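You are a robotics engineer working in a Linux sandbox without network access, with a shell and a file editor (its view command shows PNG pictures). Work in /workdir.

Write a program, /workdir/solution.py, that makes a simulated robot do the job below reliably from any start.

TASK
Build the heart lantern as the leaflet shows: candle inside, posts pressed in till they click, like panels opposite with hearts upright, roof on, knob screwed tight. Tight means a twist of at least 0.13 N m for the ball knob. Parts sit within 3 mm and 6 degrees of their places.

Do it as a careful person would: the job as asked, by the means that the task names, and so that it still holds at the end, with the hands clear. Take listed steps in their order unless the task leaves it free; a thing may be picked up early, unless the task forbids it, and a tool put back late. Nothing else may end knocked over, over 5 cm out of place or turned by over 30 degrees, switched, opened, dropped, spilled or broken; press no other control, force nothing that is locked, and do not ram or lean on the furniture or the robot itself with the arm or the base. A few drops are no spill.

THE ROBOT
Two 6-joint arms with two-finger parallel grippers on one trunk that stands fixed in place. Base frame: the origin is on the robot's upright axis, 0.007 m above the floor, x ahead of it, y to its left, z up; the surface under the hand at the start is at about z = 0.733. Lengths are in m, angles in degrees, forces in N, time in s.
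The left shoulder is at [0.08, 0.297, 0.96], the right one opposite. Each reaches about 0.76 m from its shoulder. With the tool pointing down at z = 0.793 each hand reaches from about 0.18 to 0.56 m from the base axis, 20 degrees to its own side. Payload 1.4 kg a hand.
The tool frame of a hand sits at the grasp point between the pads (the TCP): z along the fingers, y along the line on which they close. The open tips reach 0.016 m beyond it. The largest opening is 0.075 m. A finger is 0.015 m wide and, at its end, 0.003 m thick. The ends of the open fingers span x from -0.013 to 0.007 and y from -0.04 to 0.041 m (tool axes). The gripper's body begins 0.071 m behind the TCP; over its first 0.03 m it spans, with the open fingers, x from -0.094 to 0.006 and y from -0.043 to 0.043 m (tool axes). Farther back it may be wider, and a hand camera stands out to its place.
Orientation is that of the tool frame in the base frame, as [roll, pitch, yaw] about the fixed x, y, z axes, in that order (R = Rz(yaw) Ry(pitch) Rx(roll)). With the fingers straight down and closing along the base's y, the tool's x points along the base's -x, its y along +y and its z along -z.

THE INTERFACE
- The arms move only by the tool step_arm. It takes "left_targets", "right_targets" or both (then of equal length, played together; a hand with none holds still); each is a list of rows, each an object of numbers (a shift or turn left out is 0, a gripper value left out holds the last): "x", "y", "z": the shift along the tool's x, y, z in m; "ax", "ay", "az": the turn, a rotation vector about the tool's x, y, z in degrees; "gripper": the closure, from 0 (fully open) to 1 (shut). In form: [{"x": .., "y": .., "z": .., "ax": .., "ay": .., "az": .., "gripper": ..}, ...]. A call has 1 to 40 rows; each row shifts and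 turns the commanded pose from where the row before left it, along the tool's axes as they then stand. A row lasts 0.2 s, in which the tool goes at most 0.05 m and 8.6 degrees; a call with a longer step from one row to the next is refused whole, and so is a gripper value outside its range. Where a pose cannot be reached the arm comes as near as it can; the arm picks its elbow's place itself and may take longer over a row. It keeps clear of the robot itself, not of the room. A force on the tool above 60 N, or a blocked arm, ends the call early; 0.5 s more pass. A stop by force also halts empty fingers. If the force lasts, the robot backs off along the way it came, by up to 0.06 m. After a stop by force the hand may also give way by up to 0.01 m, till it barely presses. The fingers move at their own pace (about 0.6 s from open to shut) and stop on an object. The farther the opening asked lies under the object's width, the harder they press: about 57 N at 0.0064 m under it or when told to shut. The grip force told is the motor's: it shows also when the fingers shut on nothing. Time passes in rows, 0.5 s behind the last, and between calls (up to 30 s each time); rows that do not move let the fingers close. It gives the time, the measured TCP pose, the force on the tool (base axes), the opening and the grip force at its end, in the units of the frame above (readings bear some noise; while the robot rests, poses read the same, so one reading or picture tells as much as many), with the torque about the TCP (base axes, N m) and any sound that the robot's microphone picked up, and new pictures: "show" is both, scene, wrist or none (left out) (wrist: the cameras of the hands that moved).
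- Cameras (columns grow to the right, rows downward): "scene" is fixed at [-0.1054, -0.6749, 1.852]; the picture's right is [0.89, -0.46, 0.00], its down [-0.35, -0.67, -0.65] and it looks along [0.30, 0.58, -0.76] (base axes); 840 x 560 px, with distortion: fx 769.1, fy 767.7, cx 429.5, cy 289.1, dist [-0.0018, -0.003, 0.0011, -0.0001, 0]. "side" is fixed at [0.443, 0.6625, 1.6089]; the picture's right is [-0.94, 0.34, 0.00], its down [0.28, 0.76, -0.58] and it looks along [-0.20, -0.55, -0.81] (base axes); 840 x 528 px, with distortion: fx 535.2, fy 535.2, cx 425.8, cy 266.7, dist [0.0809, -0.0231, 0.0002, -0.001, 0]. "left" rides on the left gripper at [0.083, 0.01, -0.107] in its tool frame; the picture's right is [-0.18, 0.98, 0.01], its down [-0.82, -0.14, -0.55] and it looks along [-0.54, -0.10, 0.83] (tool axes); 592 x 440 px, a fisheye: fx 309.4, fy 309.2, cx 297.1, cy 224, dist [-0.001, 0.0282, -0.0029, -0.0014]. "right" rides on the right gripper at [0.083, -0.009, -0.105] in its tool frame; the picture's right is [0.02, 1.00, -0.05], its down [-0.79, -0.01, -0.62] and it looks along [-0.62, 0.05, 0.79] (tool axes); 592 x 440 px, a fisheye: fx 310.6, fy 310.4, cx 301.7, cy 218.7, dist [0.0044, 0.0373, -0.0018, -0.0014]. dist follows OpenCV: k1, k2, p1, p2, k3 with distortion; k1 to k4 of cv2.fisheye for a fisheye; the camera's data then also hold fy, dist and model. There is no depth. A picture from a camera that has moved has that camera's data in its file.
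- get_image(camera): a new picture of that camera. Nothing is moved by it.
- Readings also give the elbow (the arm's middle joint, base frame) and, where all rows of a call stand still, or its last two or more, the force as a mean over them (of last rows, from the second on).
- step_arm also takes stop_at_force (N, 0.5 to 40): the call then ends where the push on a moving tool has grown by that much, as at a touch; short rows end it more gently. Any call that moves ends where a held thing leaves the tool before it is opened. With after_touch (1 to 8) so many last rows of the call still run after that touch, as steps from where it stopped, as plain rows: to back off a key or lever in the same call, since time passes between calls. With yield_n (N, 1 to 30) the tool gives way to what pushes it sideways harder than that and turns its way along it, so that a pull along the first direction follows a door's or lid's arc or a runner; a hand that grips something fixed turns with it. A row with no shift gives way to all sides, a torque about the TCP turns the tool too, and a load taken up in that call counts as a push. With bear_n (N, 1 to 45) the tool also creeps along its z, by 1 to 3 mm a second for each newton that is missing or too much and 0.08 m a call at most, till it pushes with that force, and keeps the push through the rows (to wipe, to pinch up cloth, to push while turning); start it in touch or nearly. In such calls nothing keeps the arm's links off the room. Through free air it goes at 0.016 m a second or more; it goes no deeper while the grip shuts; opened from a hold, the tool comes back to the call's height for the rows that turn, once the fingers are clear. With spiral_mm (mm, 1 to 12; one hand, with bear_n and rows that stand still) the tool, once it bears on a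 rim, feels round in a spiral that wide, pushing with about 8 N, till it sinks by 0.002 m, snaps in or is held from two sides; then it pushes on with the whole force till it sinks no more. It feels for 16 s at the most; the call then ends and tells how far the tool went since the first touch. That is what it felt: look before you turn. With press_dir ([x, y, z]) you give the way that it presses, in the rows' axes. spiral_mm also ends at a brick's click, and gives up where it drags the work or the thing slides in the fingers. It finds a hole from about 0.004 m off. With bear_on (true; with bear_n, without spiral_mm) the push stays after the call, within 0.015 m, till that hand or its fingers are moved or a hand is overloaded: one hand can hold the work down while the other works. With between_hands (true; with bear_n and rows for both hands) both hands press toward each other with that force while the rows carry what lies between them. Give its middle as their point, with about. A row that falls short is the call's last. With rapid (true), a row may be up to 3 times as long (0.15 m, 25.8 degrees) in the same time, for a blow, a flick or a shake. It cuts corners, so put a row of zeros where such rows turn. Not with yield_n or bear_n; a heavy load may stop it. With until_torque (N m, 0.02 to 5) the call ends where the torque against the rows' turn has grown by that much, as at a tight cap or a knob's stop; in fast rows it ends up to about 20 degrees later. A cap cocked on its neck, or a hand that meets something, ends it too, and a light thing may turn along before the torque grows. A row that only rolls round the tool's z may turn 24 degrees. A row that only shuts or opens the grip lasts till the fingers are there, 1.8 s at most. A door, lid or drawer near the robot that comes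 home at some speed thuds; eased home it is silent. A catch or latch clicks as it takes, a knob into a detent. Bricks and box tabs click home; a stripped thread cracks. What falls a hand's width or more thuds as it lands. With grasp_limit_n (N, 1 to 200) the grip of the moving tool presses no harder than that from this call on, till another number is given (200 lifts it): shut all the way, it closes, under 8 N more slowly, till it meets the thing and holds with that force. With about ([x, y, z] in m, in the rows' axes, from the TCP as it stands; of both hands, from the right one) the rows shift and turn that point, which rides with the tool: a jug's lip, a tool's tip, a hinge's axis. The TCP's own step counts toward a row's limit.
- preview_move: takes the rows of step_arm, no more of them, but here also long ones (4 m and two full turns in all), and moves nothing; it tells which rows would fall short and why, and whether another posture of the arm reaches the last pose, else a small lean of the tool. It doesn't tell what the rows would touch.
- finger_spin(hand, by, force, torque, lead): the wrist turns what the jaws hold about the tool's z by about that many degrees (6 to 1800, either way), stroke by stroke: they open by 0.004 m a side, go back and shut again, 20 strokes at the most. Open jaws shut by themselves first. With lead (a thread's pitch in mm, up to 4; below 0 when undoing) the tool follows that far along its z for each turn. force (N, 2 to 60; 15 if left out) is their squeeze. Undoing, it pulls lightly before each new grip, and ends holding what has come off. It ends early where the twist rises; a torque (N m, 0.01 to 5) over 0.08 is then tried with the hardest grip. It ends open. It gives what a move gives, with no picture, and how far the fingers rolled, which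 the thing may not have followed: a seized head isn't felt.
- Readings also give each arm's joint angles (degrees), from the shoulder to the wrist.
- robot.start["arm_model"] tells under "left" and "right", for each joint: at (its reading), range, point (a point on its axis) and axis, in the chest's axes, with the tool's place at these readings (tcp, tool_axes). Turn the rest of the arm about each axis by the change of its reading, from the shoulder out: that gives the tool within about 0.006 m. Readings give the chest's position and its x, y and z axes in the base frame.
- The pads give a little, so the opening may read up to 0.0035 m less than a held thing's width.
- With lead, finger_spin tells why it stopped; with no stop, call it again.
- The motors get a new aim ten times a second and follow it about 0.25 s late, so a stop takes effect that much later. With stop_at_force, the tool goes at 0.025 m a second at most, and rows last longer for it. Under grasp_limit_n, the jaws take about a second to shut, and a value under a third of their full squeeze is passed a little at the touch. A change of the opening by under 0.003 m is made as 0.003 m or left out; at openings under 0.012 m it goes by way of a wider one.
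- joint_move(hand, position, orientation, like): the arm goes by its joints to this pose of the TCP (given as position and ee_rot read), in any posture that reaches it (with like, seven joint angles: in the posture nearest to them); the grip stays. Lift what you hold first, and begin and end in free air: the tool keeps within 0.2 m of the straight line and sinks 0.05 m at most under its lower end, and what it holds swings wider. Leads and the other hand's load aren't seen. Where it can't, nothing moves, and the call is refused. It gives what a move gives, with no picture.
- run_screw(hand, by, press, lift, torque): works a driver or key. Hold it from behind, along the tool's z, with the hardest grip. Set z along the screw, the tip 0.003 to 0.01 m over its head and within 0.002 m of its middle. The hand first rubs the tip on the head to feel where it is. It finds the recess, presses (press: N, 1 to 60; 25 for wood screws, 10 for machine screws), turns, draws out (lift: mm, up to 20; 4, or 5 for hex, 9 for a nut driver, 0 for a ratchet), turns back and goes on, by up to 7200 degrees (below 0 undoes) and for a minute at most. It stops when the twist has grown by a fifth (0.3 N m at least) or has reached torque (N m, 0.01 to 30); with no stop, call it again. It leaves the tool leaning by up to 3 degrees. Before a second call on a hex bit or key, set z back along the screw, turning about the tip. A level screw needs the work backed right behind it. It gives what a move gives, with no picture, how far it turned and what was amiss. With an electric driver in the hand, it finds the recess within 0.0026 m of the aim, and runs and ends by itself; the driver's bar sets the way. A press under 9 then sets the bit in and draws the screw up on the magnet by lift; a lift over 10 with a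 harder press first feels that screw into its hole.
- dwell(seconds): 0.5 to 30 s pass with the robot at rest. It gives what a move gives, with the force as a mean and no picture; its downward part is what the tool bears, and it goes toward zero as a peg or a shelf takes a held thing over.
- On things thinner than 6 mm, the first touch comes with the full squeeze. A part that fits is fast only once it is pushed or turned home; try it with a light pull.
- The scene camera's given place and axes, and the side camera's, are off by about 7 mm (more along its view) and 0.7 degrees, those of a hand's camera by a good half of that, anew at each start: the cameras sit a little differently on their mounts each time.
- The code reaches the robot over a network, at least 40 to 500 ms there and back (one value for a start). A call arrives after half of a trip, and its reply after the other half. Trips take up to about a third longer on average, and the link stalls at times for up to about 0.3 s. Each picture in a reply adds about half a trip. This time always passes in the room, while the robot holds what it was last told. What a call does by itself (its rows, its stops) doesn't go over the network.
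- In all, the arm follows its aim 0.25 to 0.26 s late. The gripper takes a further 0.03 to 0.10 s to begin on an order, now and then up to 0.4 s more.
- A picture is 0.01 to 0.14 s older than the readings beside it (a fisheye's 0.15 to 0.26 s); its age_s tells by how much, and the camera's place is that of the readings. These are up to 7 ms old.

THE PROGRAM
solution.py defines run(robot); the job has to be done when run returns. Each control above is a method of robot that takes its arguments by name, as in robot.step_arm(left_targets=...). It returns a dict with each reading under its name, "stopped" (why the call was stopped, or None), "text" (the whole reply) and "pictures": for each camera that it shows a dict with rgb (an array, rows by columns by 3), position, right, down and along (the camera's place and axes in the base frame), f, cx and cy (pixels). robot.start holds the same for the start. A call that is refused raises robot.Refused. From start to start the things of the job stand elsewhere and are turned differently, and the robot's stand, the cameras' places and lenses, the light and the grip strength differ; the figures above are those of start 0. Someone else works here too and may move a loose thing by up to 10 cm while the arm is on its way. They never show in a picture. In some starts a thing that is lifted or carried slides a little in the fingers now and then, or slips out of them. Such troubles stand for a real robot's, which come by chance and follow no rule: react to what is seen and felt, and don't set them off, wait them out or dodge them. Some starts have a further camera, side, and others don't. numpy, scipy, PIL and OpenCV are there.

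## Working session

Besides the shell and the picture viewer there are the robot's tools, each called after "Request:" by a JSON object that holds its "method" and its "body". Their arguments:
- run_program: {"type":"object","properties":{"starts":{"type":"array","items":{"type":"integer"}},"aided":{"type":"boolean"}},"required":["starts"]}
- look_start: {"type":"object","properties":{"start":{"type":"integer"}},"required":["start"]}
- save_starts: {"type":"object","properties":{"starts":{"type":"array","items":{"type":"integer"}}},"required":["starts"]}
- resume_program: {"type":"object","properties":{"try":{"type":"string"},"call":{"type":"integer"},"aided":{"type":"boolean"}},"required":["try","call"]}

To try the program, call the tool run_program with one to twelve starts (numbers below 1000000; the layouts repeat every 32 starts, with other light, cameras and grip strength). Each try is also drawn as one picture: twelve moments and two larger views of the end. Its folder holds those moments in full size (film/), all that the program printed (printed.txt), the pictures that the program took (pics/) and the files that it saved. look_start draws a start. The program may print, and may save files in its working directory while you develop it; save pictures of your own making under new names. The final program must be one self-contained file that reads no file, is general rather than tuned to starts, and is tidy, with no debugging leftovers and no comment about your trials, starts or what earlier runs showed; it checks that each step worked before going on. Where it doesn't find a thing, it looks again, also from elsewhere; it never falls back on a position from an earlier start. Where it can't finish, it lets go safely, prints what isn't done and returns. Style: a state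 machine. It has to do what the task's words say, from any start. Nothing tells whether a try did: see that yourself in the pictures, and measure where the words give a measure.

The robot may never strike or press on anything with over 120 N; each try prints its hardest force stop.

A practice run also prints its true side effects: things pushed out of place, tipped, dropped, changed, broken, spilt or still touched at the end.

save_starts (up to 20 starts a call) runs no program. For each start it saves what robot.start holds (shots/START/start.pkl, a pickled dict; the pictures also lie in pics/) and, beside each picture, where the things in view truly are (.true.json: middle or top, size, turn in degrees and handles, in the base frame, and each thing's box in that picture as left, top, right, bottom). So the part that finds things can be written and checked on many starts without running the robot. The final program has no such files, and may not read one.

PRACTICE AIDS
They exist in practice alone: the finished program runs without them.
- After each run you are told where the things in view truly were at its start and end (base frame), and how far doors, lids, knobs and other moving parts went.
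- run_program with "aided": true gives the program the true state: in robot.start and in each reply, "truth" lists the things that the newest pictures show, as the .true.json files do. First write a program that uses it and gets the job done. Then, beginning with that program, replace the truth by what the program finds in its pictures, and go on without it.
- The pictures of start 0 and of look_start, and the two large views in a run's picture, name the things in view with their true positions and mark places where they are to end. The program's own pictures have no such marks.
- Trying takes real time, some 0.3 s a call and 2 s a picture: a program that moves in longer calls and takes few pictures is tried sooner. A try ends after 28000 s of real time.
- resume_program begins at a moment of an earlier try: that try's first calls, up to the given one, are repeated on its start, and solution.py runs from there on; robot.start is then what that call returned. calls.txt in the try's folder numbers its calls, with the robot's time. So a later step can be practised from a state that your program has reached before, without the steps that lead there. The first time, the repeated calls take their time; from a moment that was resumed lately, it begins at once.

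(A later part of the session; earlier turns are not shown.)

```bash
cd /workdir && cat src/70_job.py
```

```text
# ---------------------------------------------------------------- the job

# Where the left hand surveys the table from (the right one mirrors it): x, y, z, heading, tilt, roll.
LOOKOUTS = ((0.26, 0.30, 1.00, 0, 4, 0), (0.33, 0.42, 0.99, -40, 22, 15), (0.46, 0.30, 0.99, -15, 22, -25),
            (0.44, 0.16, 0.98, -60, 20, 35), (0.36, 0.03, 1.00, -35, 18, -30), (0.24, 0.06, 0.98, 10, 8, -35),
            (0.27, 0.17, 1.03, -35, 12, 0), (0.27, 0.30, 1.00, -40, 28, 0))
# How the left hand holds the knob up to be looked at, and from where it looks at it in the other hand.
SHOWINGS = ((0.43, 0.01, 1.15, -38, 85, 90), (0.43, 0.01, 1.15, -90, 85, 0), (0.43, 0.01, 1.15, -38, 85, -90))
ONLOOK = (0.43, 0.09, 1.18, -80, 75, 0)
LOOKOUT_SCATTER = (0.03, 0.04, 0.01, 15, 5, 15)
# Twists as the wrist reads them, its friction included (N m): the knob runs freely below the first; it is
# tight at the last, or where the lantern itself turns under the second.
FREE_TWIST, FIRM_TWIST, TIGHT_TWIST = 0.15, 0.22, 0.31
MOST_SETBACKS, MOST_STEPS = 6, 40
SINK = 2.5 * MM  # a part that sinks this far below the mouth of its place has gone in
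STAGES = np.array([17, 50, 200]) * MM  # the depths at which it is checked on its way down


class Job:
    """The state machine: each state is a method that does one stage of the work and returns the next state."""

    def __init__(self, robot):
        self.arms = [Arm(name, robot.start) for name in ("left", "right")]
        self.world = World(self.arms)
        self.mover = Mover(robot, self.world)
        self.planner = Planner(self.world, self.mover)
        self.step = self.stroke = None
        self.strokes = self.strained = 0
        self.knob_rolled = False
        self.setbacks = []
        self.handled = []

    def tour(self):
        """Pictures of the whole table from the free hands; after a setback they are taken from elsewhere."""
        world, moments = self.world, []
        for arm in sorted(self.arms, key=lambda arm: -arm.reading[1, 3] * arm.side):
            self.mover.rest(arm)
            self.mover.slacken(arm)
        for arm in self.arms:
            for lookout in () if world.load(arm) else LOOKOUTS:
                tool = arm.stance(*(lookout + RANDOM.uniform(-1, 1, 6) * LOOKOUT_SCATTER * bool(self.setbacks)))
                for height in (0, 0.08):
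                    with contextlib.suppress(NoWay):
                        self.mover.travel(arm, raised(tool, height), TRAVEL_ROOM * bool(world.known()))
                        moments.append(self.mover.snapshot(arm))
                        break
            self.mover.rest(arm)
        return moments

    def review(self, moments):
        """Finds anew what is not where it was; a lost part that has been handled is looked for on the base first."""
        world = self.world
        world.confirm(moments)
        for parts in (world.kind(*shapes) for shapes in ORDER):
            for part in parts:
                if part.pose is None and part in self.handled:
                    world.find_on_base(part, moments, self.planner.free_seats(parts))
        world.find_loose(moments)
        for part in self.undone():
            if part.holder is world.base:
                self.check_seat(part)

    def look(self, *parts):
        """Looks with both hand cameras; the parts and what they stand on have to be about where they were."""
        watched = {}
        for part in [part.holder for part in parts if isinstance(part.holder, Part)] + list(parts):
            turns = part.shape is not KNOB
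            if part.holder in self.arms:
                watched[part] = spread((1, 0.1, 1), np.multiply((0.1, 1, 0.1), turns), -part.pose[:3, 3])
            elif part.shape in CARRIERS:
                watched[part] = spread((1.5, 1.5, 0.1), (0.01, 0.01, 1))
            else:
                watched[part] = spread((0.5 if part.holder else 1) * np.array([1, 1, 0.5]),
                                       (part.shape.wobble, part.shape.wobble, 1.5 * turns))
        missing = self.world.update(self.mover.snapshot(*self.arms), watched)
        if missing:
            raise Setback(f"the {missing[0].shape.name} is not where it was")

    def look_at_work(self):
        self.look(*[self.world.base] * (self.step.place.seat is not None), self.step.part)

    def holds(self, arm, part):
        return -2.8 < arm.gap / MM - HANDLING[part.shape].width * self.world.scale < 2

    def shut(self, arm, part):
        self.mover.grip(arm, 0)
        say('   gap', arm.gap, round(HANDLING[part.shape].width * self.world.scale, 1), ROBOT.last[arm.name+'_finger_force'])
        if not self.holds(arm, part):
            raise Setback(f"the fingers did not close on the {part.shape.name}")

    def lower(self):
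        """Lowers a part that has entered its place by stages; tells whether it follows."""
        step = self.step
        for height in np.unique(np.maximum(step.place.depth - STAGES, 0))[::-1]:
            self.mover.slide(step.part, step.goal(height), LIGHT_TOUCH)
            if height:
                self.look_at_work()
            say('   down', mmdeg(offset(step.goal(height), self.world.place(step.part))).round(1))
            if offset(step.goal(height), self.world.place(step.part))[2] > 4 * MM:
                return False
        return True

    def check_seat(self, part):
        """A part on the base counts as seated only if it is seen to be down and level in one of its places."""
        middle = pose(Z * HANDLING[part.shape].grip * MM / 2)
        part.seat = None
        for place in self.planner.seats(part.shape):
            misses = offset(place.frame @ like_turns(part.shape) @ middle, part.pose @ middle)
            aside, above, tilt = length(misses[0, :2]), misses[0, 2], lean(part.pose)
            aside < 0.03 and say('   SITS', mmdeg(misses[length(misses[:, 3:]).argmin()]))
            down = above < 3 * MM and tilt < 6 and length(misses[:, 3:]).min() < 15 * DEG
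            if aside < 7 * MM and (down or part.clicked()):
                part.seat = place.seat
                if part.shape in PANELS:
                    part.pose = place.frame

    def undone(self):
        return [part for shapes in ORDER for part in self.world.kind(*shapes) if part.seat is None or not part.fast]

    def onward(self):
        """The state that goes on with a part in the hand."""
        return self.show_knob if self.knob_rolled and self.undone() == self.world.kind(KNOB) else self.line_up

    # -- states

    def survey(self):
        world, moments = self.world, self.tour()
        if world.board is None:
            for arm in self.arms:
                calibrate_camera(arm, [moment.pictures[0] for moment in moments if moment.pictures[0].arm is arm])
            world.calibrate(moments)
            world.find_loose(moments)
        else:
            self.review(moments)
        knob, = world.kind(KNOB)
        if self.setbacks or knob.pose is None or world.board.distance(knob.pose[None, :3, 3]) > 4 * MM:
            self.knob_rolled = True
        say('SURVEY', round(self.world.scale, 3), [(p.shape.name, round(p.score, 2)) for p in self.world.parts[1:] if np.isscalar(p.score) and p.score < .5])
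        return self.choose

    def choose(self):
        world, planner, undone = self.world, self.planner, self.undone()
        held = world.load(self.arms[0]) or world.load(self.arms[1])
        if not undone:
            return self.finish
        if len(self.setbacks) > MOST_SETBACKS or len(self.handled) > MOST_STEPS:
            self.step = held and planner.parking_step(held)
            return self.line_up if self.step else self.finish
        for part in undone:
            if part.pose is None and (part.shape is not KNOB or part is undone[0]):
                raise Setback(f"the {part.shape.name} is not in sight")
        slack = next((part for part in undone if part.seat is not None), None)
        if held and self.step.place.seat is None:
            return self.line_up
        if slack and slack.shape is KNOB:
            return self.set_on
        step = planner.palm_step(slack) if slack else None
        if undone[0].shape is CANDLE and not held:
            step = planner.opening_step(self.handled.count(world.base) < 3)
        shapes, = (shapes for shapes in ORDER if (held or undone[0]).shape in shapes)
        self.step = step or planner.next_step(world.kind(*shapes))
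        self.handled.append(self.step.part)
        return self.onward() if held else self.reach

    def reach(self):
        step, mover = self.step, self.mover
        mover.text = ""
        mover.grip(step.arm, step.opening)
        mover.travel(step.arm, step.source(step.hover))
        self.look(step.part)
        return self.take

    def take(self):
        step, mover, world = self.step, self.mover, self.world
        arm, part = step.arm, step.part
        mover.approach(arm, step.source(step.hover), 2 * MM)
        for _ in range(3):
            mover.approach(arm, step.source(), 1.2 * MM)
            self.look(part)
            slip = offset(pose(), inverse(world.hand(arm)) @ step.source())
            say('   slip', mmdeg(slip).round(1))
            if length(slip[:3] * (0.6, 1, 0.6)) < 2 * MM:
                break
        self.shut(arm, part)
        if step.handling is PALM:
            return self.press
        held, stand = nudged(pose(), slip * (1, 0, 1, 0, 1, 0)) @ inverse(step.grasp), part.holder
        turns = np.multiply((0.4, 1, 0.5), part.shape is not KNOB)
        world.put(part, held, spread((1, 0.4, 1), turns, -held[:3, 3]), arm)
        if part.shape is POST or stand is world.base:
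            mover.slide(part, raised(world.place(part), step.clear))
        else:
            mover.lift(arm, step.clear)
        self.look(*filter(None, (stand, part)))
        return self.onward()

    def show_knob(self):
        """Turns a knob that may have rolled before the other hand's camera, to see where its hole is."""
        mover, arm, knob, moments = self.mover, self.step.arm, self.step.part, []
        other = mover.other(arm)
        for showing in SHOWINGS:
            mover.travel(arm, arm.stance(*showing))
            if not moments:
                mover.travel(other, other.stance(*ONLOOK))
            moments.append(mover.snapshot(*self.arms))
        mover.rest(other)
        self.world.find_hole(knob, moments)
        self.step = self.planner.next_step([knob])
        return self.line_up

    def line_up(self):
        step, mover = self.step, self.mover
        depth = step.place.depth
        mover.travel(step.arm, step.tool(depth + HOVER))
        tools = step.tool(np.array([depth + HOVER, 0, depth]))
        if step.part.shape is KNOB:
            tools = np.r_[step.goal() @ turned(Z, (-30, -FIRST_STROKE)) @ inverse(step.part.pose), tools]
        mover.watch(step.arm, carry(step.goal(depth), step.corners), tools)
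        self.look_at_work()
        mover.approach(step.arm, step.tool(depth + 8 * MM), 1.5 * MM, step.part.pose[:3, 3])
        self.look_at_work()
        return self.insert if depth else self.set_down

    def insert(self):
        """Feels the part into its place. Where it does not go in, it is lined up anew, and in the end taken anew."""
        step, mover = self.step, self.mover
        part, depth, aside = step.part, step.place.depth, np.zeros(3)
        for _ in range(8):
            mover.slide(part, pose(aside) @ step.goal(depth - SINK), LIGHT_TOUCH)
            miss = offset(step.goal(depth), self.world.place(part))
            say('   PECK', mmdeg(miss).round(1))
            if miss[2] < -SINK and self.lower():
                fastenings = {} if step.place.seat is None else {POST: self.press, KNOB: self.start_thread}
                return fastenings.get(part.shape, self.release)
            aside[:2] -= 0.4 * miss[:2]
            mover.slide(part, step.goal(depth + 8 * MM))
            self.look_at_work()
        parking = step.place.seat is not None and self.planner.parking_step(part)
        if not parking:
            raise Setback(f"the {part.shape.name} does not go in")
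        self.step = parking
        return self.line_up

    def set_down(self):
        self.mover.slide(self.step.part, self.step.goal(), LIGHT_TOUCH)
        return self.release

    def press(self):
        step, mover, world = self.step, self.mover, self.world
        arm, other, touch = step.arm, mover.other(step.arm), step.arm.reading
        force = 3
        while ("snap" not in mover.text and force < step.handling.push
               and mover.bearable(arm, touch, [force + 3], mover.arm_boxes(other, other.angles))):
            mover.follow(arm, world.command_for(arm, touch, force + np.arange(1, 4)))
            force += 3
            say('      ', force, arm.force, mmdeg(offset(touch, arm.reading)).round(1))
        if "snap" not in mover.text and step.handling is PALM:
            mover.shake_along(arm, world.command_for(arm, touch, np.full(10, force - 2)), 0.8)
        say('   pressed', force, 'snap' in mover.text)
        mover.follow(arm, world.command_for(arm, touch, np.arange(force, 2, -3)))
        return self.release

    def start_thread(self):
        step, world = self.step, self.world
        tools = step.goal() @ turned(Z, -np.arange(0, FIRST_STROKE + 1, 3)) @ inverse(step.part.pose)
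        self.mover.follow(step.arm, world.command_for(step.arm, world.reading_for(step.arm, tools), 1.5))
        return self.release

    def release(self):
        step, mover, world = self.step, self.mover, self.world
        arm, part = step.arm, step.part
        mover.follow(arm, [arm.reading] * 2)
        seated = step.place.seat is not None
        frame = step.goal() if seated and part.shape in RACKS else world.place(part)
        if part.shape in (BASE, KNOB):
            axis, middle = rotate(frame, part.axis), pose(Z * KNOB_MIDDLE * world.scale * MM)
            frame = (pose((*(frame @ middle)[:2, 3], (step.goal() @ middle)[2, 3])) @ inverse(middle)
                     @ turned(Z, heading(frame)))
            part.axis = axis @ frame[:3, :3] if axis[2] < np.cos(25 * DEG) else Z
        if seated:
            world.put(part, inverse(world.base.pose) @ frame, spread(1, part.shape is not KNOB), world.base)
        else:
            world.settle(part, frame)
        mover.grip(arm, step.opening)
        mover.lift(arm, step.hover + 0.01)
        part.fast |= part.shape is POST and "snap" in mover.text
        self.look_at_work()
        if seated:
            self.check_seat(part)
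        if step.handling is PALM:
            part.fast |= part.pose[2, 3] < (BASE_TOP - TENON + 0.2) * world.scale * MM
        mover.rest(mover.other(arm))
        mover.rest(arm)
        return self.choose

    def set_on(self):
        knob, = self.world.kind(KNOB)
        arm, grasp, sweep = self.stroke = self.planner.stroke(knob)
        frame, handling = self.world.place(knob), HANDLING[KNOB]
        self.mover.grip(arm, handling.opening(self.world.scale))
        self.mover.travel(arm, raised(frame @ grasp, handling.hover * MM))
        self.mover.watch(arm, carry(frame, compass(4) * 0.015), frame @ turned(Z, np.linspace(-sweep, 0, 7)) @ grasp)
        self.look(*self.world.kind(ROOF, KNOB))
        self.strokes = self.strained = 0
        return self.screw

    def screw(self):
        """One clockwise stroke of the knob, slowly once the twist rises."""
        mover, world = self.mover, self.world
        (arm, grasp, sweep), (roof, knob) = self.stroke, world.kind(ROOF, KNOB)

        def readings(angles):
            return world.reading_for(arm, world.place(knob) @ turned(Z, -np.asarray(angles)) @ grasp)

        mover.approach(arm, world.place(knob) @ grasp, 1.5 * MM)
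        self.look(roof, knob)
        say('   knob on roof', (inverse(roof.pose) @ knob.pose)[:3, 3] / world.scale / MM - Z * ROOF_TOP, 'base', heading(world.base.pose).round(1))
        mover.approach(arm, world.place(knob) @ grasp, 1 * MM)
        self.shut(arm, knob)
        angle, twist, tight, log = 0, 0, False, []
        while angle < sweep and not tight:
            free = twist < FREE_TWIST
            way = np.linspace(angle, min(angle + (15 if free else 3), sweep), 4)
            mover.follow(arm, world.command_for(arm, readings(way[1:]), 1.5 if free else 4))
            angle, twist = way[-1], abs(arm.torque[2])
            self.strained += np.ptp(way) * (twist > FIRM_TWIST and not free)
            tight = twist > TIGHT_TWIST or self.strained > 25
            log.append(f'{arm.torque[2] * 100:.0f}')
        say('   twist', *log)
        mover.follow(arm, [arm.reading] * 2)
        mover.grip(arm, HANDLING[KNOB].opening(world.scale))
        self.strokes += 1
        if tight:
            return self.inspect
        if self.strokes * sweep > 3600:
            raise Setback("the knob turns but does not tighten")
        mover.follow(arm, readings(np.linspace(angle, 0, int(angle / 6) + 2)))
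        return self.screw

    def inspect(self):
        """Looks whether the knob that has stopped turning is down on the roof."""
        mover, world = self.mover, self.world
        arm, (roof, knob) = self.stroke[0], world.kind(ROOF, KNOB)
        mover.lift(arm, HANDLING[KNOB].hover * MM)
        self.look(roof, knob)
        say('   knob on roof', (inverse(roof.pose) @ knob.pose)[:3, 3] / world.scale / MM - Z * ROOF_TOP, 'base', heading(world.base.pose).round(1))
        if (inverse(roof.pose) @ knob.pose)[2, 3] > (ROOF_TOP * world.scale + 3) * MM:
            raise Setback("the knob jams short of the roof")
        knob.fast = True
        mover.rest(mover.other(arm))
        mover.rest(arm)
        return self.choose

    def recover(self):
        """Gets both hands up and clear, so that the table can be surveyed anew."""
        world, mover = self.world, self.mover
        world.surveyed = False
        for arm in self.arms:
            part = world.load(arm)
            if part and not self.holds(arm, part):
                say('DROPPED', part.shape.name, arm.gap)
                part.forget()
            if not world.load(arm):
                mover.grip(arm, arm.gap + 0.012)
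            mover.rise(arm)
        return self.survey

    def finish(self):
        """Leaves the hands open and clear, and tells what is not done."""
        for arm in self.arms:
            with contextlib.suppress(Setback):
                self.mover.grip(arm, FULL_GAP)
        for part in self.undone():
            print(f"Not done: the {part.shape.name} is not {'in its place' if part.seat is None else 'fast'}.")
        say('FINISH', len(self.undone()))


def run(robot):
    job = Job(robot)
    state = job.survey
    while state:
        try:
            state = state()
        except Setback as setback:
            print(f"Setback: {setback}.")
            job.setbacks.append(setback)
            state = job.recover if len(job.setbacks) <= MOST_SETBACKS + 3 else job.finish
```

```bash
cd /workdir && cat src/60_motion.py; cat build.py
```

```text
# ---------------------------------------------------------------- moving

TRAVEL_ROOM = 0.02
AMPLE_ROOM = 0.03
ARM_TO_ARM = 0.04
SLACK = 3 * MM  # by about this much the balls that stand for an arm are bigger than the arm
# Joint swings (degrees) that shake an arm out of its friction.
SHAKE = np.array([0.6, 1.0, 1.0, 0.9, 0.7, 1.0])
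LIGHT_TOUCH = 2.5  # N


def clearance(centres, radii, boxes):
    """For each set of balls, how far it keeps from the boxes, up to AMPLE_ROOM."""
    points, radii = centres.reshape(-1, 3), np.tile(radii, len(centres))
    low, high = np.array(points.T - radii - AMPLE_ROOM, order="C"), np.array(points.T + radii + AMPLE_ROOM, order="C")
    room = np.full(len(points), AMPLE_ROOM)
    for box in boxes:
        middle, reach = box.frame[:3, 3:], np.abs(box.frame[:3, :3]) @ box.half[:, None] + box.pad
        near = np.flatnonzero(((high > middle - reach) & (low < middle + reach)).all(0))
        if len(near):
            room[near] = np.minimum(room[near], box.distance(points[near]) - radii[near])
    return room.reshape(centres.shape[:2]).min(1, initial=AMPLE_ROOM)


def withdrawn(tool, height):
    """The tool drawn up by this height; where it reaches under the edge of the robot's platform, it backs out too."""
    fingers, place = tool[..., :3, 2], tool[..., :3, 3]
    under = (fingers[..., :1] < -0.1) * np.clip(np.minimum(0.235 - place[..., :1], 0.86 - place[..., 2:]) / 0.025, 0, 1)
    return pose(np.asarray(height)[..., None] * (Z - under * fingers * (1, 1, 0))) @ tool


class Mover:
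    """Drives the arms around what the World knows of."""

    def __init__(self, robot, world):
        self.robot, self.world = robot, world
        self.text = ""
        self.unreached = []

    def call(self, name, **arguments):
        try:
            reply = getattr(self.robot, name)(**arguments)
        except self.robot.Refused as refusal:
            raise Setback(f"{name} was refused: {refusal}") from refusal
        for arm in self.world.arms:
            arm.read(reply)
        self.text += reply["text"]
        return reply

    def follow(self, arm, commands, gap=None, **options):
        """Leads the arm through these commanded poses; tells whether they were all within its reach."""
        rows, reached, here = [], [], arm.command
        for command in commands:
            start, step = here, offset(here, command)
            count = int(max(length(step[:3]) / 0.035, length(step[3:]) / (7.5 * DEG))) + 1
            for k in range(1, count + 1):
                local = offset(pose(), inverse(here) @ nudged(start, step * k / count))
                shift, turn = local[:3].round(4), (local[3:] / DEG).round(1)
                rows.append(dict(zip(("x", "y", "z", "ax", "ay", "az"), np.r_[shift, turn].tolist())))
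                here = here @ pose(shift, turn * DEG)
                reached.append(here)
        if gap is not None:
            rows[0]["gripper"] = float(np.clip(1 - gap / FULL_GAP, 0, 1))
        for first in range(0, len(rows), 40):
            reply = self.call("step_arm", **{arm.name + "_targets": rows[first:first + 40]}, **options)
            if reply["stopped"] or "out of reach" in reply["text"]:
                self.slacken(arm)
                if reply["stopped"]:
                    raise Setback(f"the {arm.name} arm was stopped: {reply['stopped']}")
                say('REACH', [l for l in reply['text'].split('\n') if 'out of reach' in l])
                return False
            arm.command = reached[first:first + 40][-1]
        return True

    def slacken(self, arm):
        """Makes the arm's reading its command, after a move that ended at an unknown one."""
        arm.command = arm.reading
        self.call("joint_move", hand=arm.name, position=arm.command[:3, 3].tolist(),
                  orientation=Rotation.from_matrix(arm.command[:3, :3]).as_euler("xyz", degrees=True).tolist(),
                  like=np.insert(arm.angles, 2, 0).tolist())

    def grip(self, arm, gap, **options):
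        self.follow(arm, [arm.command] * 3, gap, **options)

    def snapshot(self, *arms):
        self.call("dwell", seconds=0.5)
        pictures = [Picture(arm, self.robot.get_image(camera=arm.name)["pictures"][arm.name]["rgb"]) for arm in arms]
        return Moment(self.world.arms, pictures)

    def obstacles(self, but=()):
        """Everything in the way but the arms, what they hold, and the given parts."""
        world = self.world
        boxes = [PLATFORM, Box(pose(), (0.1, -1, 0.5), (1.2, 1, world.level)), *world.fences]
        for part in world.known():
            if part.holder not in world.arms and part not in but:
                boxes += world.part_boxes(part, world.place(part))
        return boxes

    def unknown(self):
        """Where unseen parts may stand, as long as the table is not surveyed."""
        return [] if self.world.surveyed else [Box(pose(), (0.17, -0.7, 0.5), (0.9, 0.7, self.world.level + 0.155))]

    def other(self, arm):
        return self.world.arms[arm is self.world.arms[0]]

    def arm_boxes(self, arm, angles):
        """An arm in this posture, with what it holds, as an obstacle to the other one."""
        tool = arm.true_pose(angles, self.world.errors[arm])
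        boxes = arm.boxes(angles, tool, arm.gap, ARM_TO_ARM)
        for part in self.world.known():
            if part.holder is arm:
                boxes += self.world.part_boxes(part, tool @ part.pose)
        return boxes

    def bulk(self, arm):
        """Balls that fill the hand and what it holds."""
        balls, part, size = arm.hand_balls(arm.gap), self.world.load(arm), self.world.scale * MM
        if part:
            edges = part.shape.edges[::2]
            balls = np.r_[balls, np.c_[carry(part.pose, edges[:, :3] * size), edges[:, 12] * size]]
        return balls

    def room(self, arm, angles, balls, boxes, tools=None):
        """For each posture, how far the arm and the balls on its hand keep from the boxes.

        The robot keeps its arms off its own body by their readings, so that counts too.
        """
        if tools is None:
            tools = arm.true_pose(angles, self.world.errors[arm])
        centres = np.concatenate([carry(tools, balls[:, :3]), arm.link_centres(angles)[:, 3:]], 1)
        return np.minimum(clearance(centres, np.r_[balls[:, 3], LINK_RADII[3:]], boxes),
                          clearance(carry(arm.forward(angles), balls[:, :3]), balls[:, 3], TORSO))

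    def route(self, arm, goal, narrow):
        """Postures that lead from the present one to the goal through free air, or None.

        The room asked for grows with the distance from a tight end; on a narrow route it does so later.
        """
        other = self.other(arm)
        balls, ends = self.bulk(arm), np.array([arm.solve(arm.command)[0], goal])
        groups = [(boxes, self.room(arm, ends, balls, boxes))
                  for boxes in (self.obstacles() + self.arm_boxes(other, other.angles), self.unknown()) if boxes]

        def free(postures):
            gain = np.maximum(length(postures[:, None] - ends) * 0.8 - (25 if narrow else 2), -5) * MM
            return np.all([self.room(arm, postures, balls, boxes) > np.minimum((end_room + gain).min(1), TRAVEL_ROOM)
                           for boxes, end_room in groups], 0)

        def between(first, second):
            return np.linspace(first, second, int(length(second - first) / 2.5) + 2)

        if free(between(*ends)).all():
            return ends
        nodes = np.linspace(*ends, 900) + RANDOM.standard_normal((900, 6)) * RANDOM.uniform(4, 35, (900, 1))
        above = arm.solve(raised(arm.forward(ends)[:, None], np.arange(0.02, 0.17, 0.02)).reshape(-1, 4, 4))[0]
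        nodes = np.clip(np.r_[above, RANDOM.permutation(nodes)], arm.limits[:, 0] + 3, arm.limits[:, 1] - 3)
        nodes = nodes[(np.abs(arm.solve(arm.forward(nodes))[0] - nodes).max(1) < 1) & (nodes[:, 2] > 18)
                      & (lean(arm.forward(nodes)) > 110)]
        nodes = np.r_[ends, nodes[free(nodes)][:120]]
        costs = length(nodes[:, None] - nodes) + 5
        checked = set()
        for _ in range(300):
            following = dijkstra(costs, indices=1, return_predecessors=True)[1]
            if following[0] < 0:
                break
            path = [0]
            while path[-1] != 1:
                path.append(following[path[-1]])
            for a, b in set(itertools.pairwise(path)) - checked:
                if not free(between(nodes[a], nodes[b])).all():
                    costs[a, b] = costs[b, a] = 0
                    break
                checked.add((a, b))
            else:
                return nodes[path]
        say("NOWAY", arm.name, narrow)
        return None

    def travel(self, arm, tool, least_room=-2 * SLACK):
        """Takes the tool to a true pose, around all that is known; slowly, if there is only a narrow way."""
        arm.play = np.zeros(6)
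        command = self.world.command_for(arm, self.world.reading_for(arm, tool))
        goal = np.clip(arm.solve(command)[0], arm.limits[:, 0] + 1, arm.limits[:, 1] - 1)
        if self.room(arm, goal[None], self.bulk(arm), self.obstacles()) < least_room:
            raise NoWay(f"the {arm.name} arm has no room where it is to go")
        for narrow in (False, False, least_room < 0):
            route, commands = self.route(arm, goal, narrow), []
            for first, second in itertools.pairwise(() if route is None else route):
                postures = np.linspace(first, second, int(length(second - first) / (2 if narrow else 5)) + 2)[1:]
                commands += [*arm.forward(postures), arm.forward(second)]
            if commands and self.follow(arm, commands):
                return
        self.unreached.append(tool)
        raise NoWay(f"the {arm.name} arm finds no free way")

    def rest(self, arm):
        """Takes the arm up and out to its own side."""
        lift = 0.06 if self.world.load(arm) else 0
        self.travel(arm, arm.stance(0.26 + lift, 0.42, 1.02 + lift, 30, 15 + 200 * lift, 0))

    def lift(self, arm, height):
        """Moves the tool up from where it is."""
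        readings = withdrawn(arm.reading, np.linspace(0, height, int(height / 0.005) + 2))
        self.follow(arm, self.world.command_for(arm, readings))

    def rise(self, arm):
        """Moves the tool up till it has room all round, or as far as the arm goes."""
        heights, part = np.arange(0, 0.3, 0.01), self.world.load(arm)
        angles, margins = arm.solve(withdrawn(arm.reading, heights))
        count = np.cumprod(margins[1:] > 3).sum() + 1
        clear = self.room(arm, angles[:count], self.bulk(arm), self.obstacles() + self.unknown()) >= TRAVEL_ROOM
        height = heights[clear.argmax() if clear.any() else count - 1]
        if height and part and part.shape in RACKS:
            self.slide(part, raised(self.world.place(part), height))
        elif height:
            self.lift(arm, height)

    def bearable(self, arm, reading, force, boxes=()):
        """Whether the command for pressing down with this force stays clear of joint limits and the robot itself."""
        commands = self.world.command_for(arm, reading, force)
        angles, margins = arm.solve(commands)
        return (margins > 0) & (self.room(arm, angles, arm.hand_balls(0.02), boxes, commands) > 6 * MM)

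    def shake_along(self, arm, commands, sizes, tip=None, **options):
        """Follows the commands with all joints swinging to and fro, so that none stays stuck in its friction.

        The swings are matched so that the tip (tool axes) hardly moves.
        """
        angles = arm.solve(commands)[0]
        swings = grid(*[(1, -1)] * 6) * SHAKE
        tips = (arm.forward(angles[0] + np.r_[swings, np.zeros((1, 6))]) @ pose(0 * Z if tip is None else tip))[:, :3, 3]
        swing = swings[length(tips[:-1] - tips[-1]).argmin()] * RANDOM.choice((1, -1))
        beats = np.multiply.outer(sizes * (-1) ** np.arange(len(commands)), swing)
        shaken = commands @ inverse(arm.forward(angles)) @ arm.forward(angles + beats)
        return self.follow(arm, [*shaken, commands[-1]], **options)

    def approach(self, arm, tool, tolerance, tip=None):
        """Goes straight to a true pose nearby, and shakes the arm till its tip has settled there."""
        wanted, at_tip = self.world.reading_for(arm, tool), pose(0 * Z if tip is None else tip)
        command = self.world.command_for(arm, wanted)
        way = offset(arm.command, command)
        shares = np.linspace(0, 1, int(length(way[:3]) / 0.008) + 2)[1:, None]
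        if not self.follow(arm, nudged(arm.command, shares * way)):
            self.unreached.append(tool)
            raise Setback(f"the {arm.name} arm fell short of its aim")
        for attempt in range(5):
            miss = offset(arm.reading @ at_tip, wanted @ at_tip)
            if length(miss * (1, 1, 0.5, 0.04, 0.04, 0.04)) < tolerance * (1 + 0.2 * attempt):
                return
            self.shake_along(arm, np.array([command] * 14), np.linspace(1.6, 0.3, 14), tip)
        say('   approach', mmdeg(offset(arm.reading @ at_tip, wanted @ at_tip)).round(1))

    def slide(self, part, frame, force=0.0):
        """Slides a held part straight up or down to a pose, and bears on it there with the force."""
        arm, tool = part.holder, frame @ inverse(part.pose)
        height = (self.world.hand(arm) - tool)[2, 3]
        way = self.world.reading_for(arm, raised(tool, np.linspace(height, 0, int(abs(height) / 0.005) + 6)))
        commands = self.world.command_for(arm, way)
        if force:
            commands = np.r_[commands, self.world.command_for(arm, way[-1], np.linspace(0, force, 7)[1:])]
        self.shake_along(arm, commands, 0.8, part.pose[:3, 3])

    def vantages(self, arm, points, postures):
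        """Tool poses, the best first, from which the arm's camera sees the points, clear of the other arm's postures.

        They look at the side of the other hand, whose own camera sees what it holds edge on.
        """
        other, count = self.other(arm), 4000
        tools = (pointing(RANDOM.uniform(-150, 150, count), RANDOM.uniform(5, 70, count))
                 @ turned(Z, RANDOM.uniform(-70, 70, count)))
        sights = unit(RANDOM.uniform((-0.45, -0.5, 1), (0.45, -0.15, 1), (count, 3))) * RANDOM.uniform(0.2, 0.5, (count, 1))
        middle = points.mean(0)
        tools = pose(middle - carry(tools @ arm.mount, sights[:, None])[:, 0]) @ tools
        angles, margins = arm.solve(tools)
        rays = unit(middle - (tools @ arm.mount)[:, :3, 3])
        edgewise = 1 - np.abs(rays @ other.forward(postures[-1])[:3, 1])
        merits = (-length(sights) / 0.12 - 3.5 * edgewise ** 3 - 6 * (rays[:, 2] + 0.55) ** 2
                  - length(angles - arm.angles) / 300)
        last = self.arm_boxes(other, postures[-1])
        boxes = self.obstacles() + [box for posture in (other.angles, *postures) for box in self.arm_boxes(other, posture)]
        order = np.argsort(-merits)
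        order = order[margins[order] > 7]
        order = order[self.room(arm, angles[order], arm.hand_balls(arm.gap), boxes, tools[order]) >= AMPLE_ROOM][:40]
        blockers = self.obstacles() + last
        for k in order:
            camera = tools[k] @ arm.mount
            local, sight = carry(inverse(camera), points), points - camera[:3, 3]
            depth = free_depth(blockers + arm.boxes(angles[k], tools[k], arm.gap), camera[:3, 3], unit(sight))
            merits[k] += 4 * np.mean(arm.lens.shows(local, arm.lens.pixels(local)) & (depth > length(sight) - 0.012))
        return tools[order[np.argsort(-merits[order])]]

    def watch(self, arm, points, tools):
        """Brings the other arm's camera, if it can, to where it sees the points while this arm works in these poses."""
        watcher = self.other(arm)
        for tool in self.vantages(watcher, points, arm.solve(tools)[0])[:12:2]:
            with contextlib.suppress(NoWay):
                return self.travel(watcher, tool, 0)
        return None
import glob,sys
s='\n\n'.join(open(f).read() for f in sorted(glob.glob('/workdir/src/*.py')))
open('/workdir/dev/core.py','w').write(s+"\n"+open('/workdir/dev/hook.py').read())
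if sys.argv[1:]==['clean']: open('/workdir/solution.py','w').write(s)
elif sys.argv[1:]!=['core']: open('/workdir/solution.py','w').write(s+"\n"+open('/workdir/dev/hook.py').read()+''.join('\n'+open(f).read() for f in sys.argv[1:]))
```

```bash
cd /workdir && grep -n -i "twist\|STROKE\|tight" runs/037_start1070/dbg.txt | tail -60 | cut -c1-200; cat runs/037_start1070/printed.txt | tail -5
```

```text
259:521 STROKE 1 105 15.0 -0.058176995138862146
265:541    twist 6 7 9 5 6 0 4
270:557    twist 4 9 9 7 4 6 3
275:573    twist 7 6 7 6 7 8 5
280:590    twist 4 7 6 3 10 10 7
285:606    twist 7 9 7 9 7 2 4
290:622    twist 8 2 7 4 10 8 12
295:640    twist 3 6 1 5 9 9 8
300:657    twist 9 4 9 5 2 4 7
305:673    twist 4 -3 5 3 3 6 8
310:690    twist 3 4 5 2 8 5 5
315:706    twist 2 7 4 9 5 9 4
320:723    twist 6 2 1 5 5 10 2
325:740    twist 5 4 9 6 7 1 5
330:756    twist 7 2 6 6 6 3 8
335:773    twist 9 8 9 0 -3 4 6
340:790    twist 3 3 7 8 4 4 4
345:807    twist 1 10 8 7 7 5 0
350:823    twist 4 3 7 8 10 14 28
355:835    twist 21 42
```

```bash
cd /workdir && sed -n 225,370p runs/037_start1070/dbg.txt | grep -v "look" | cut -c1-200 | tail -60; sed -n 340,370p runs/037_start1070/dbg.txt | cut -c1-260; tail -40 runs/037_start1070/calls.txt | cut -c1-160
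```

```text
613    knob on roof [0.4 -0.19 4.6] base 11.3
615    gap 0.0282 29.8 56.4
622    twist 8 2 7 4 10 8 12
625 STATE screw
629    knob on roof [0.54 -0.32 4.41] base 11.3
633    gap 0.0284 29.8 55.8
640    twist 3 6 1 5 9 9 8
643 STATE screw
647    knob on roof [0.54 -0.25 3.96] base 11.3
650    gap 0.0284 29.8 56.7
657    twist 9 4 9 5 2 4 7
660 STATE screw
664    knob on roof [0.49 -0.16 3.56] base 11.2
666    gap 0.0282 29.8 55.5
673    twist 4 -3 5 3 3 6 8
676 STATE screw
680    knob on roof [0.57 0.01 3.19] base 11.2
683    gap 0.0282 29.8 55.9
690    twist 3 4 5 2 8 5 5
693 STATE screw
697    knob on roof [0.39 -0.18 2.92] base 11.2
699    gap 0.0284 29.8 56.0
706    twist 2 7 4 9 5 9 4
709 STATE screw
713    knob on roof [0.52 -0.16 2.83] base 11.2
716    gap 0.0284 29.8 55.5
723    twist 6 2 1 5 5 10 2
726 STATE screw
730    knob on roof [0.45 -0.27 2.61] base 11.1
733    gap 0.0284 29.8 56.0
740    twist 5 4 9 6 7 1 5
743 STATE screw
747    knob on roof [0.51 -0.15 2.16] base 11.2
749    gap 0.0284 29.8 56.1
756    twist 7 2 6 6 6 3 8
759 STATE screw
763    knob on roof [0.54 -0.11 1.95] base 11.1
766    gap 0.0284 29.8 55.9
773    twist 9 8 9 0 -3 4 6
776 STATE screw
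780    knob on roof [0.53 -0.18 1.66] base 11.1
783    gap 0.0282 29.8 55.9
790    twist 3 3 7 8 4 4 4
793 STATE screw
797    knob on roof [0.42 -0.23 1.33] base 11.1
800    gap 0.0286 29.8 56.0
807    twist 1 10 8 7 7 5 0
810 STATE screw
814    knob on roof [0.51 -0.22 0.97] base 11.1
816    gap 0.0279 29.8 56.5
823    twist 4 3 7 8 10 14 28
826 STATE screw
830    knob on roof [0.1 -0.19 0.98] base -1.8
833    gap 0.0279 29.8 55.5
835    twist 21 42
837 STATE inspect
841    knob on roof [0.42 -0.06 0.65] base -16.4
843 STATE choose
843 STATE finish
845 FINISH 0
790    twist 3 3 7 8 4 4 4
793 STATE screw
797   look base [0.87 0] [0.1 -0.1 0 0 0 0] roof [0.81 0.8 0.7 4.] [0.2 0.2 0 0 0 -0.3] knob [0.97 0] [0.1 0.1 -0.3 0 0 0] al [0.74 0] [0.82 0.15] 
797    knob on roof [0.42 -0.23 1.33] base 11.1
800    gap 0.0286 29.8 56.0
807    twist 1 10 8 7 7 5 0
810 STATE screw
814   look base [0.87 0] [0 -0.1 0 0 0 0] roof [0.8 0.8 0.71 4.] [0 -0.1 0 0 0 0.2] knob [0.94 0] [0.1 0 -0.3 0 0 0] al [0.74 0] [0.8 0.11] 
814    knob on roof [0.51 -0.22 0.97] base 11.1
816    gap 0.0279 29.8 56.5
823    twist 4 3 7 8 10 14 28
826 STATE screw
830   look base [0.33 0.84 0.21 4.] [1.8 -2.5 -0.4 0 0 -12.9] roof [0.83 0.82 0.73 4.] [0.5 0.6 0 0.1 0 -0.8] knob [0.8 0.8 0.62 4.] [0.1 0.5 0 0 0 0] al [0.41 0] [0.27 0.72] 
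830    knob on roof [0.1 -0.19 0.98] base -1.8
833    gap 0.0279 29.8 55.5
835    twist 21 42
837 STATE inspect
841   look base [0.33 0.92 0.22 4.] [1.4 1.1 -0.1 0 0 -14.6] roof [0.88 0] [-0.4 -0.4 0 -0.1 0 -0.2] knob [0.96 0] [0 -0.1 -0.3 0 0 0] al [0.38 0.12] [0.37 0.15] 
841    knob on roof [0.42 -0.06 0.65] base -16.4
843 STATE choose
843 STATE finish
845 FINISH 0
806 1515.9 s step_arm
807 1517.3 s step_arm
808 1518.4 s step_arm
809 1520.0 s step_arm
810 1524.6 s step_arm
811 1525.6 s step_arm
812 1526.9 s dwell
813 1527.1 s get_image
814 1527.6 s get_image
815 1529.2 s step_arm
816 1530.8 s step_arm
817 1532.3 s step_arm
818 1533.7 s step_arm
819 1535.1 s step_arm
820 1536.7 s step_arm
821 1538.0 s step_arm
822 1539.5 s step_arm
823 1540.9 s step_arm
824 1542.1 s step_arm
825 1543.7 s step_arm
826 1548.3 s step_arm
827 1549.2 s step_arm
828 1550.5 s dwell
829 1550.8 s get_image
830 1551.2 s get_image
831 1553.7 s step_arm
832 1557.5 s step_arm
833 1559.1 s step_arm
834 1560.6 s step_arm
835 1562.0 s step_arm
836 1563.2 s step_arm
837 1564.8 s step_arm
838 1567.6 s step_arm
839 1568.9 s dwell
840 1569.2 s get_image
841 1569.6 s get_image
842 1576.7 s step_arm
843 1581.5 s step_arm
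844 1583.3 s step_arm
845 1584.9 s step_arm
```

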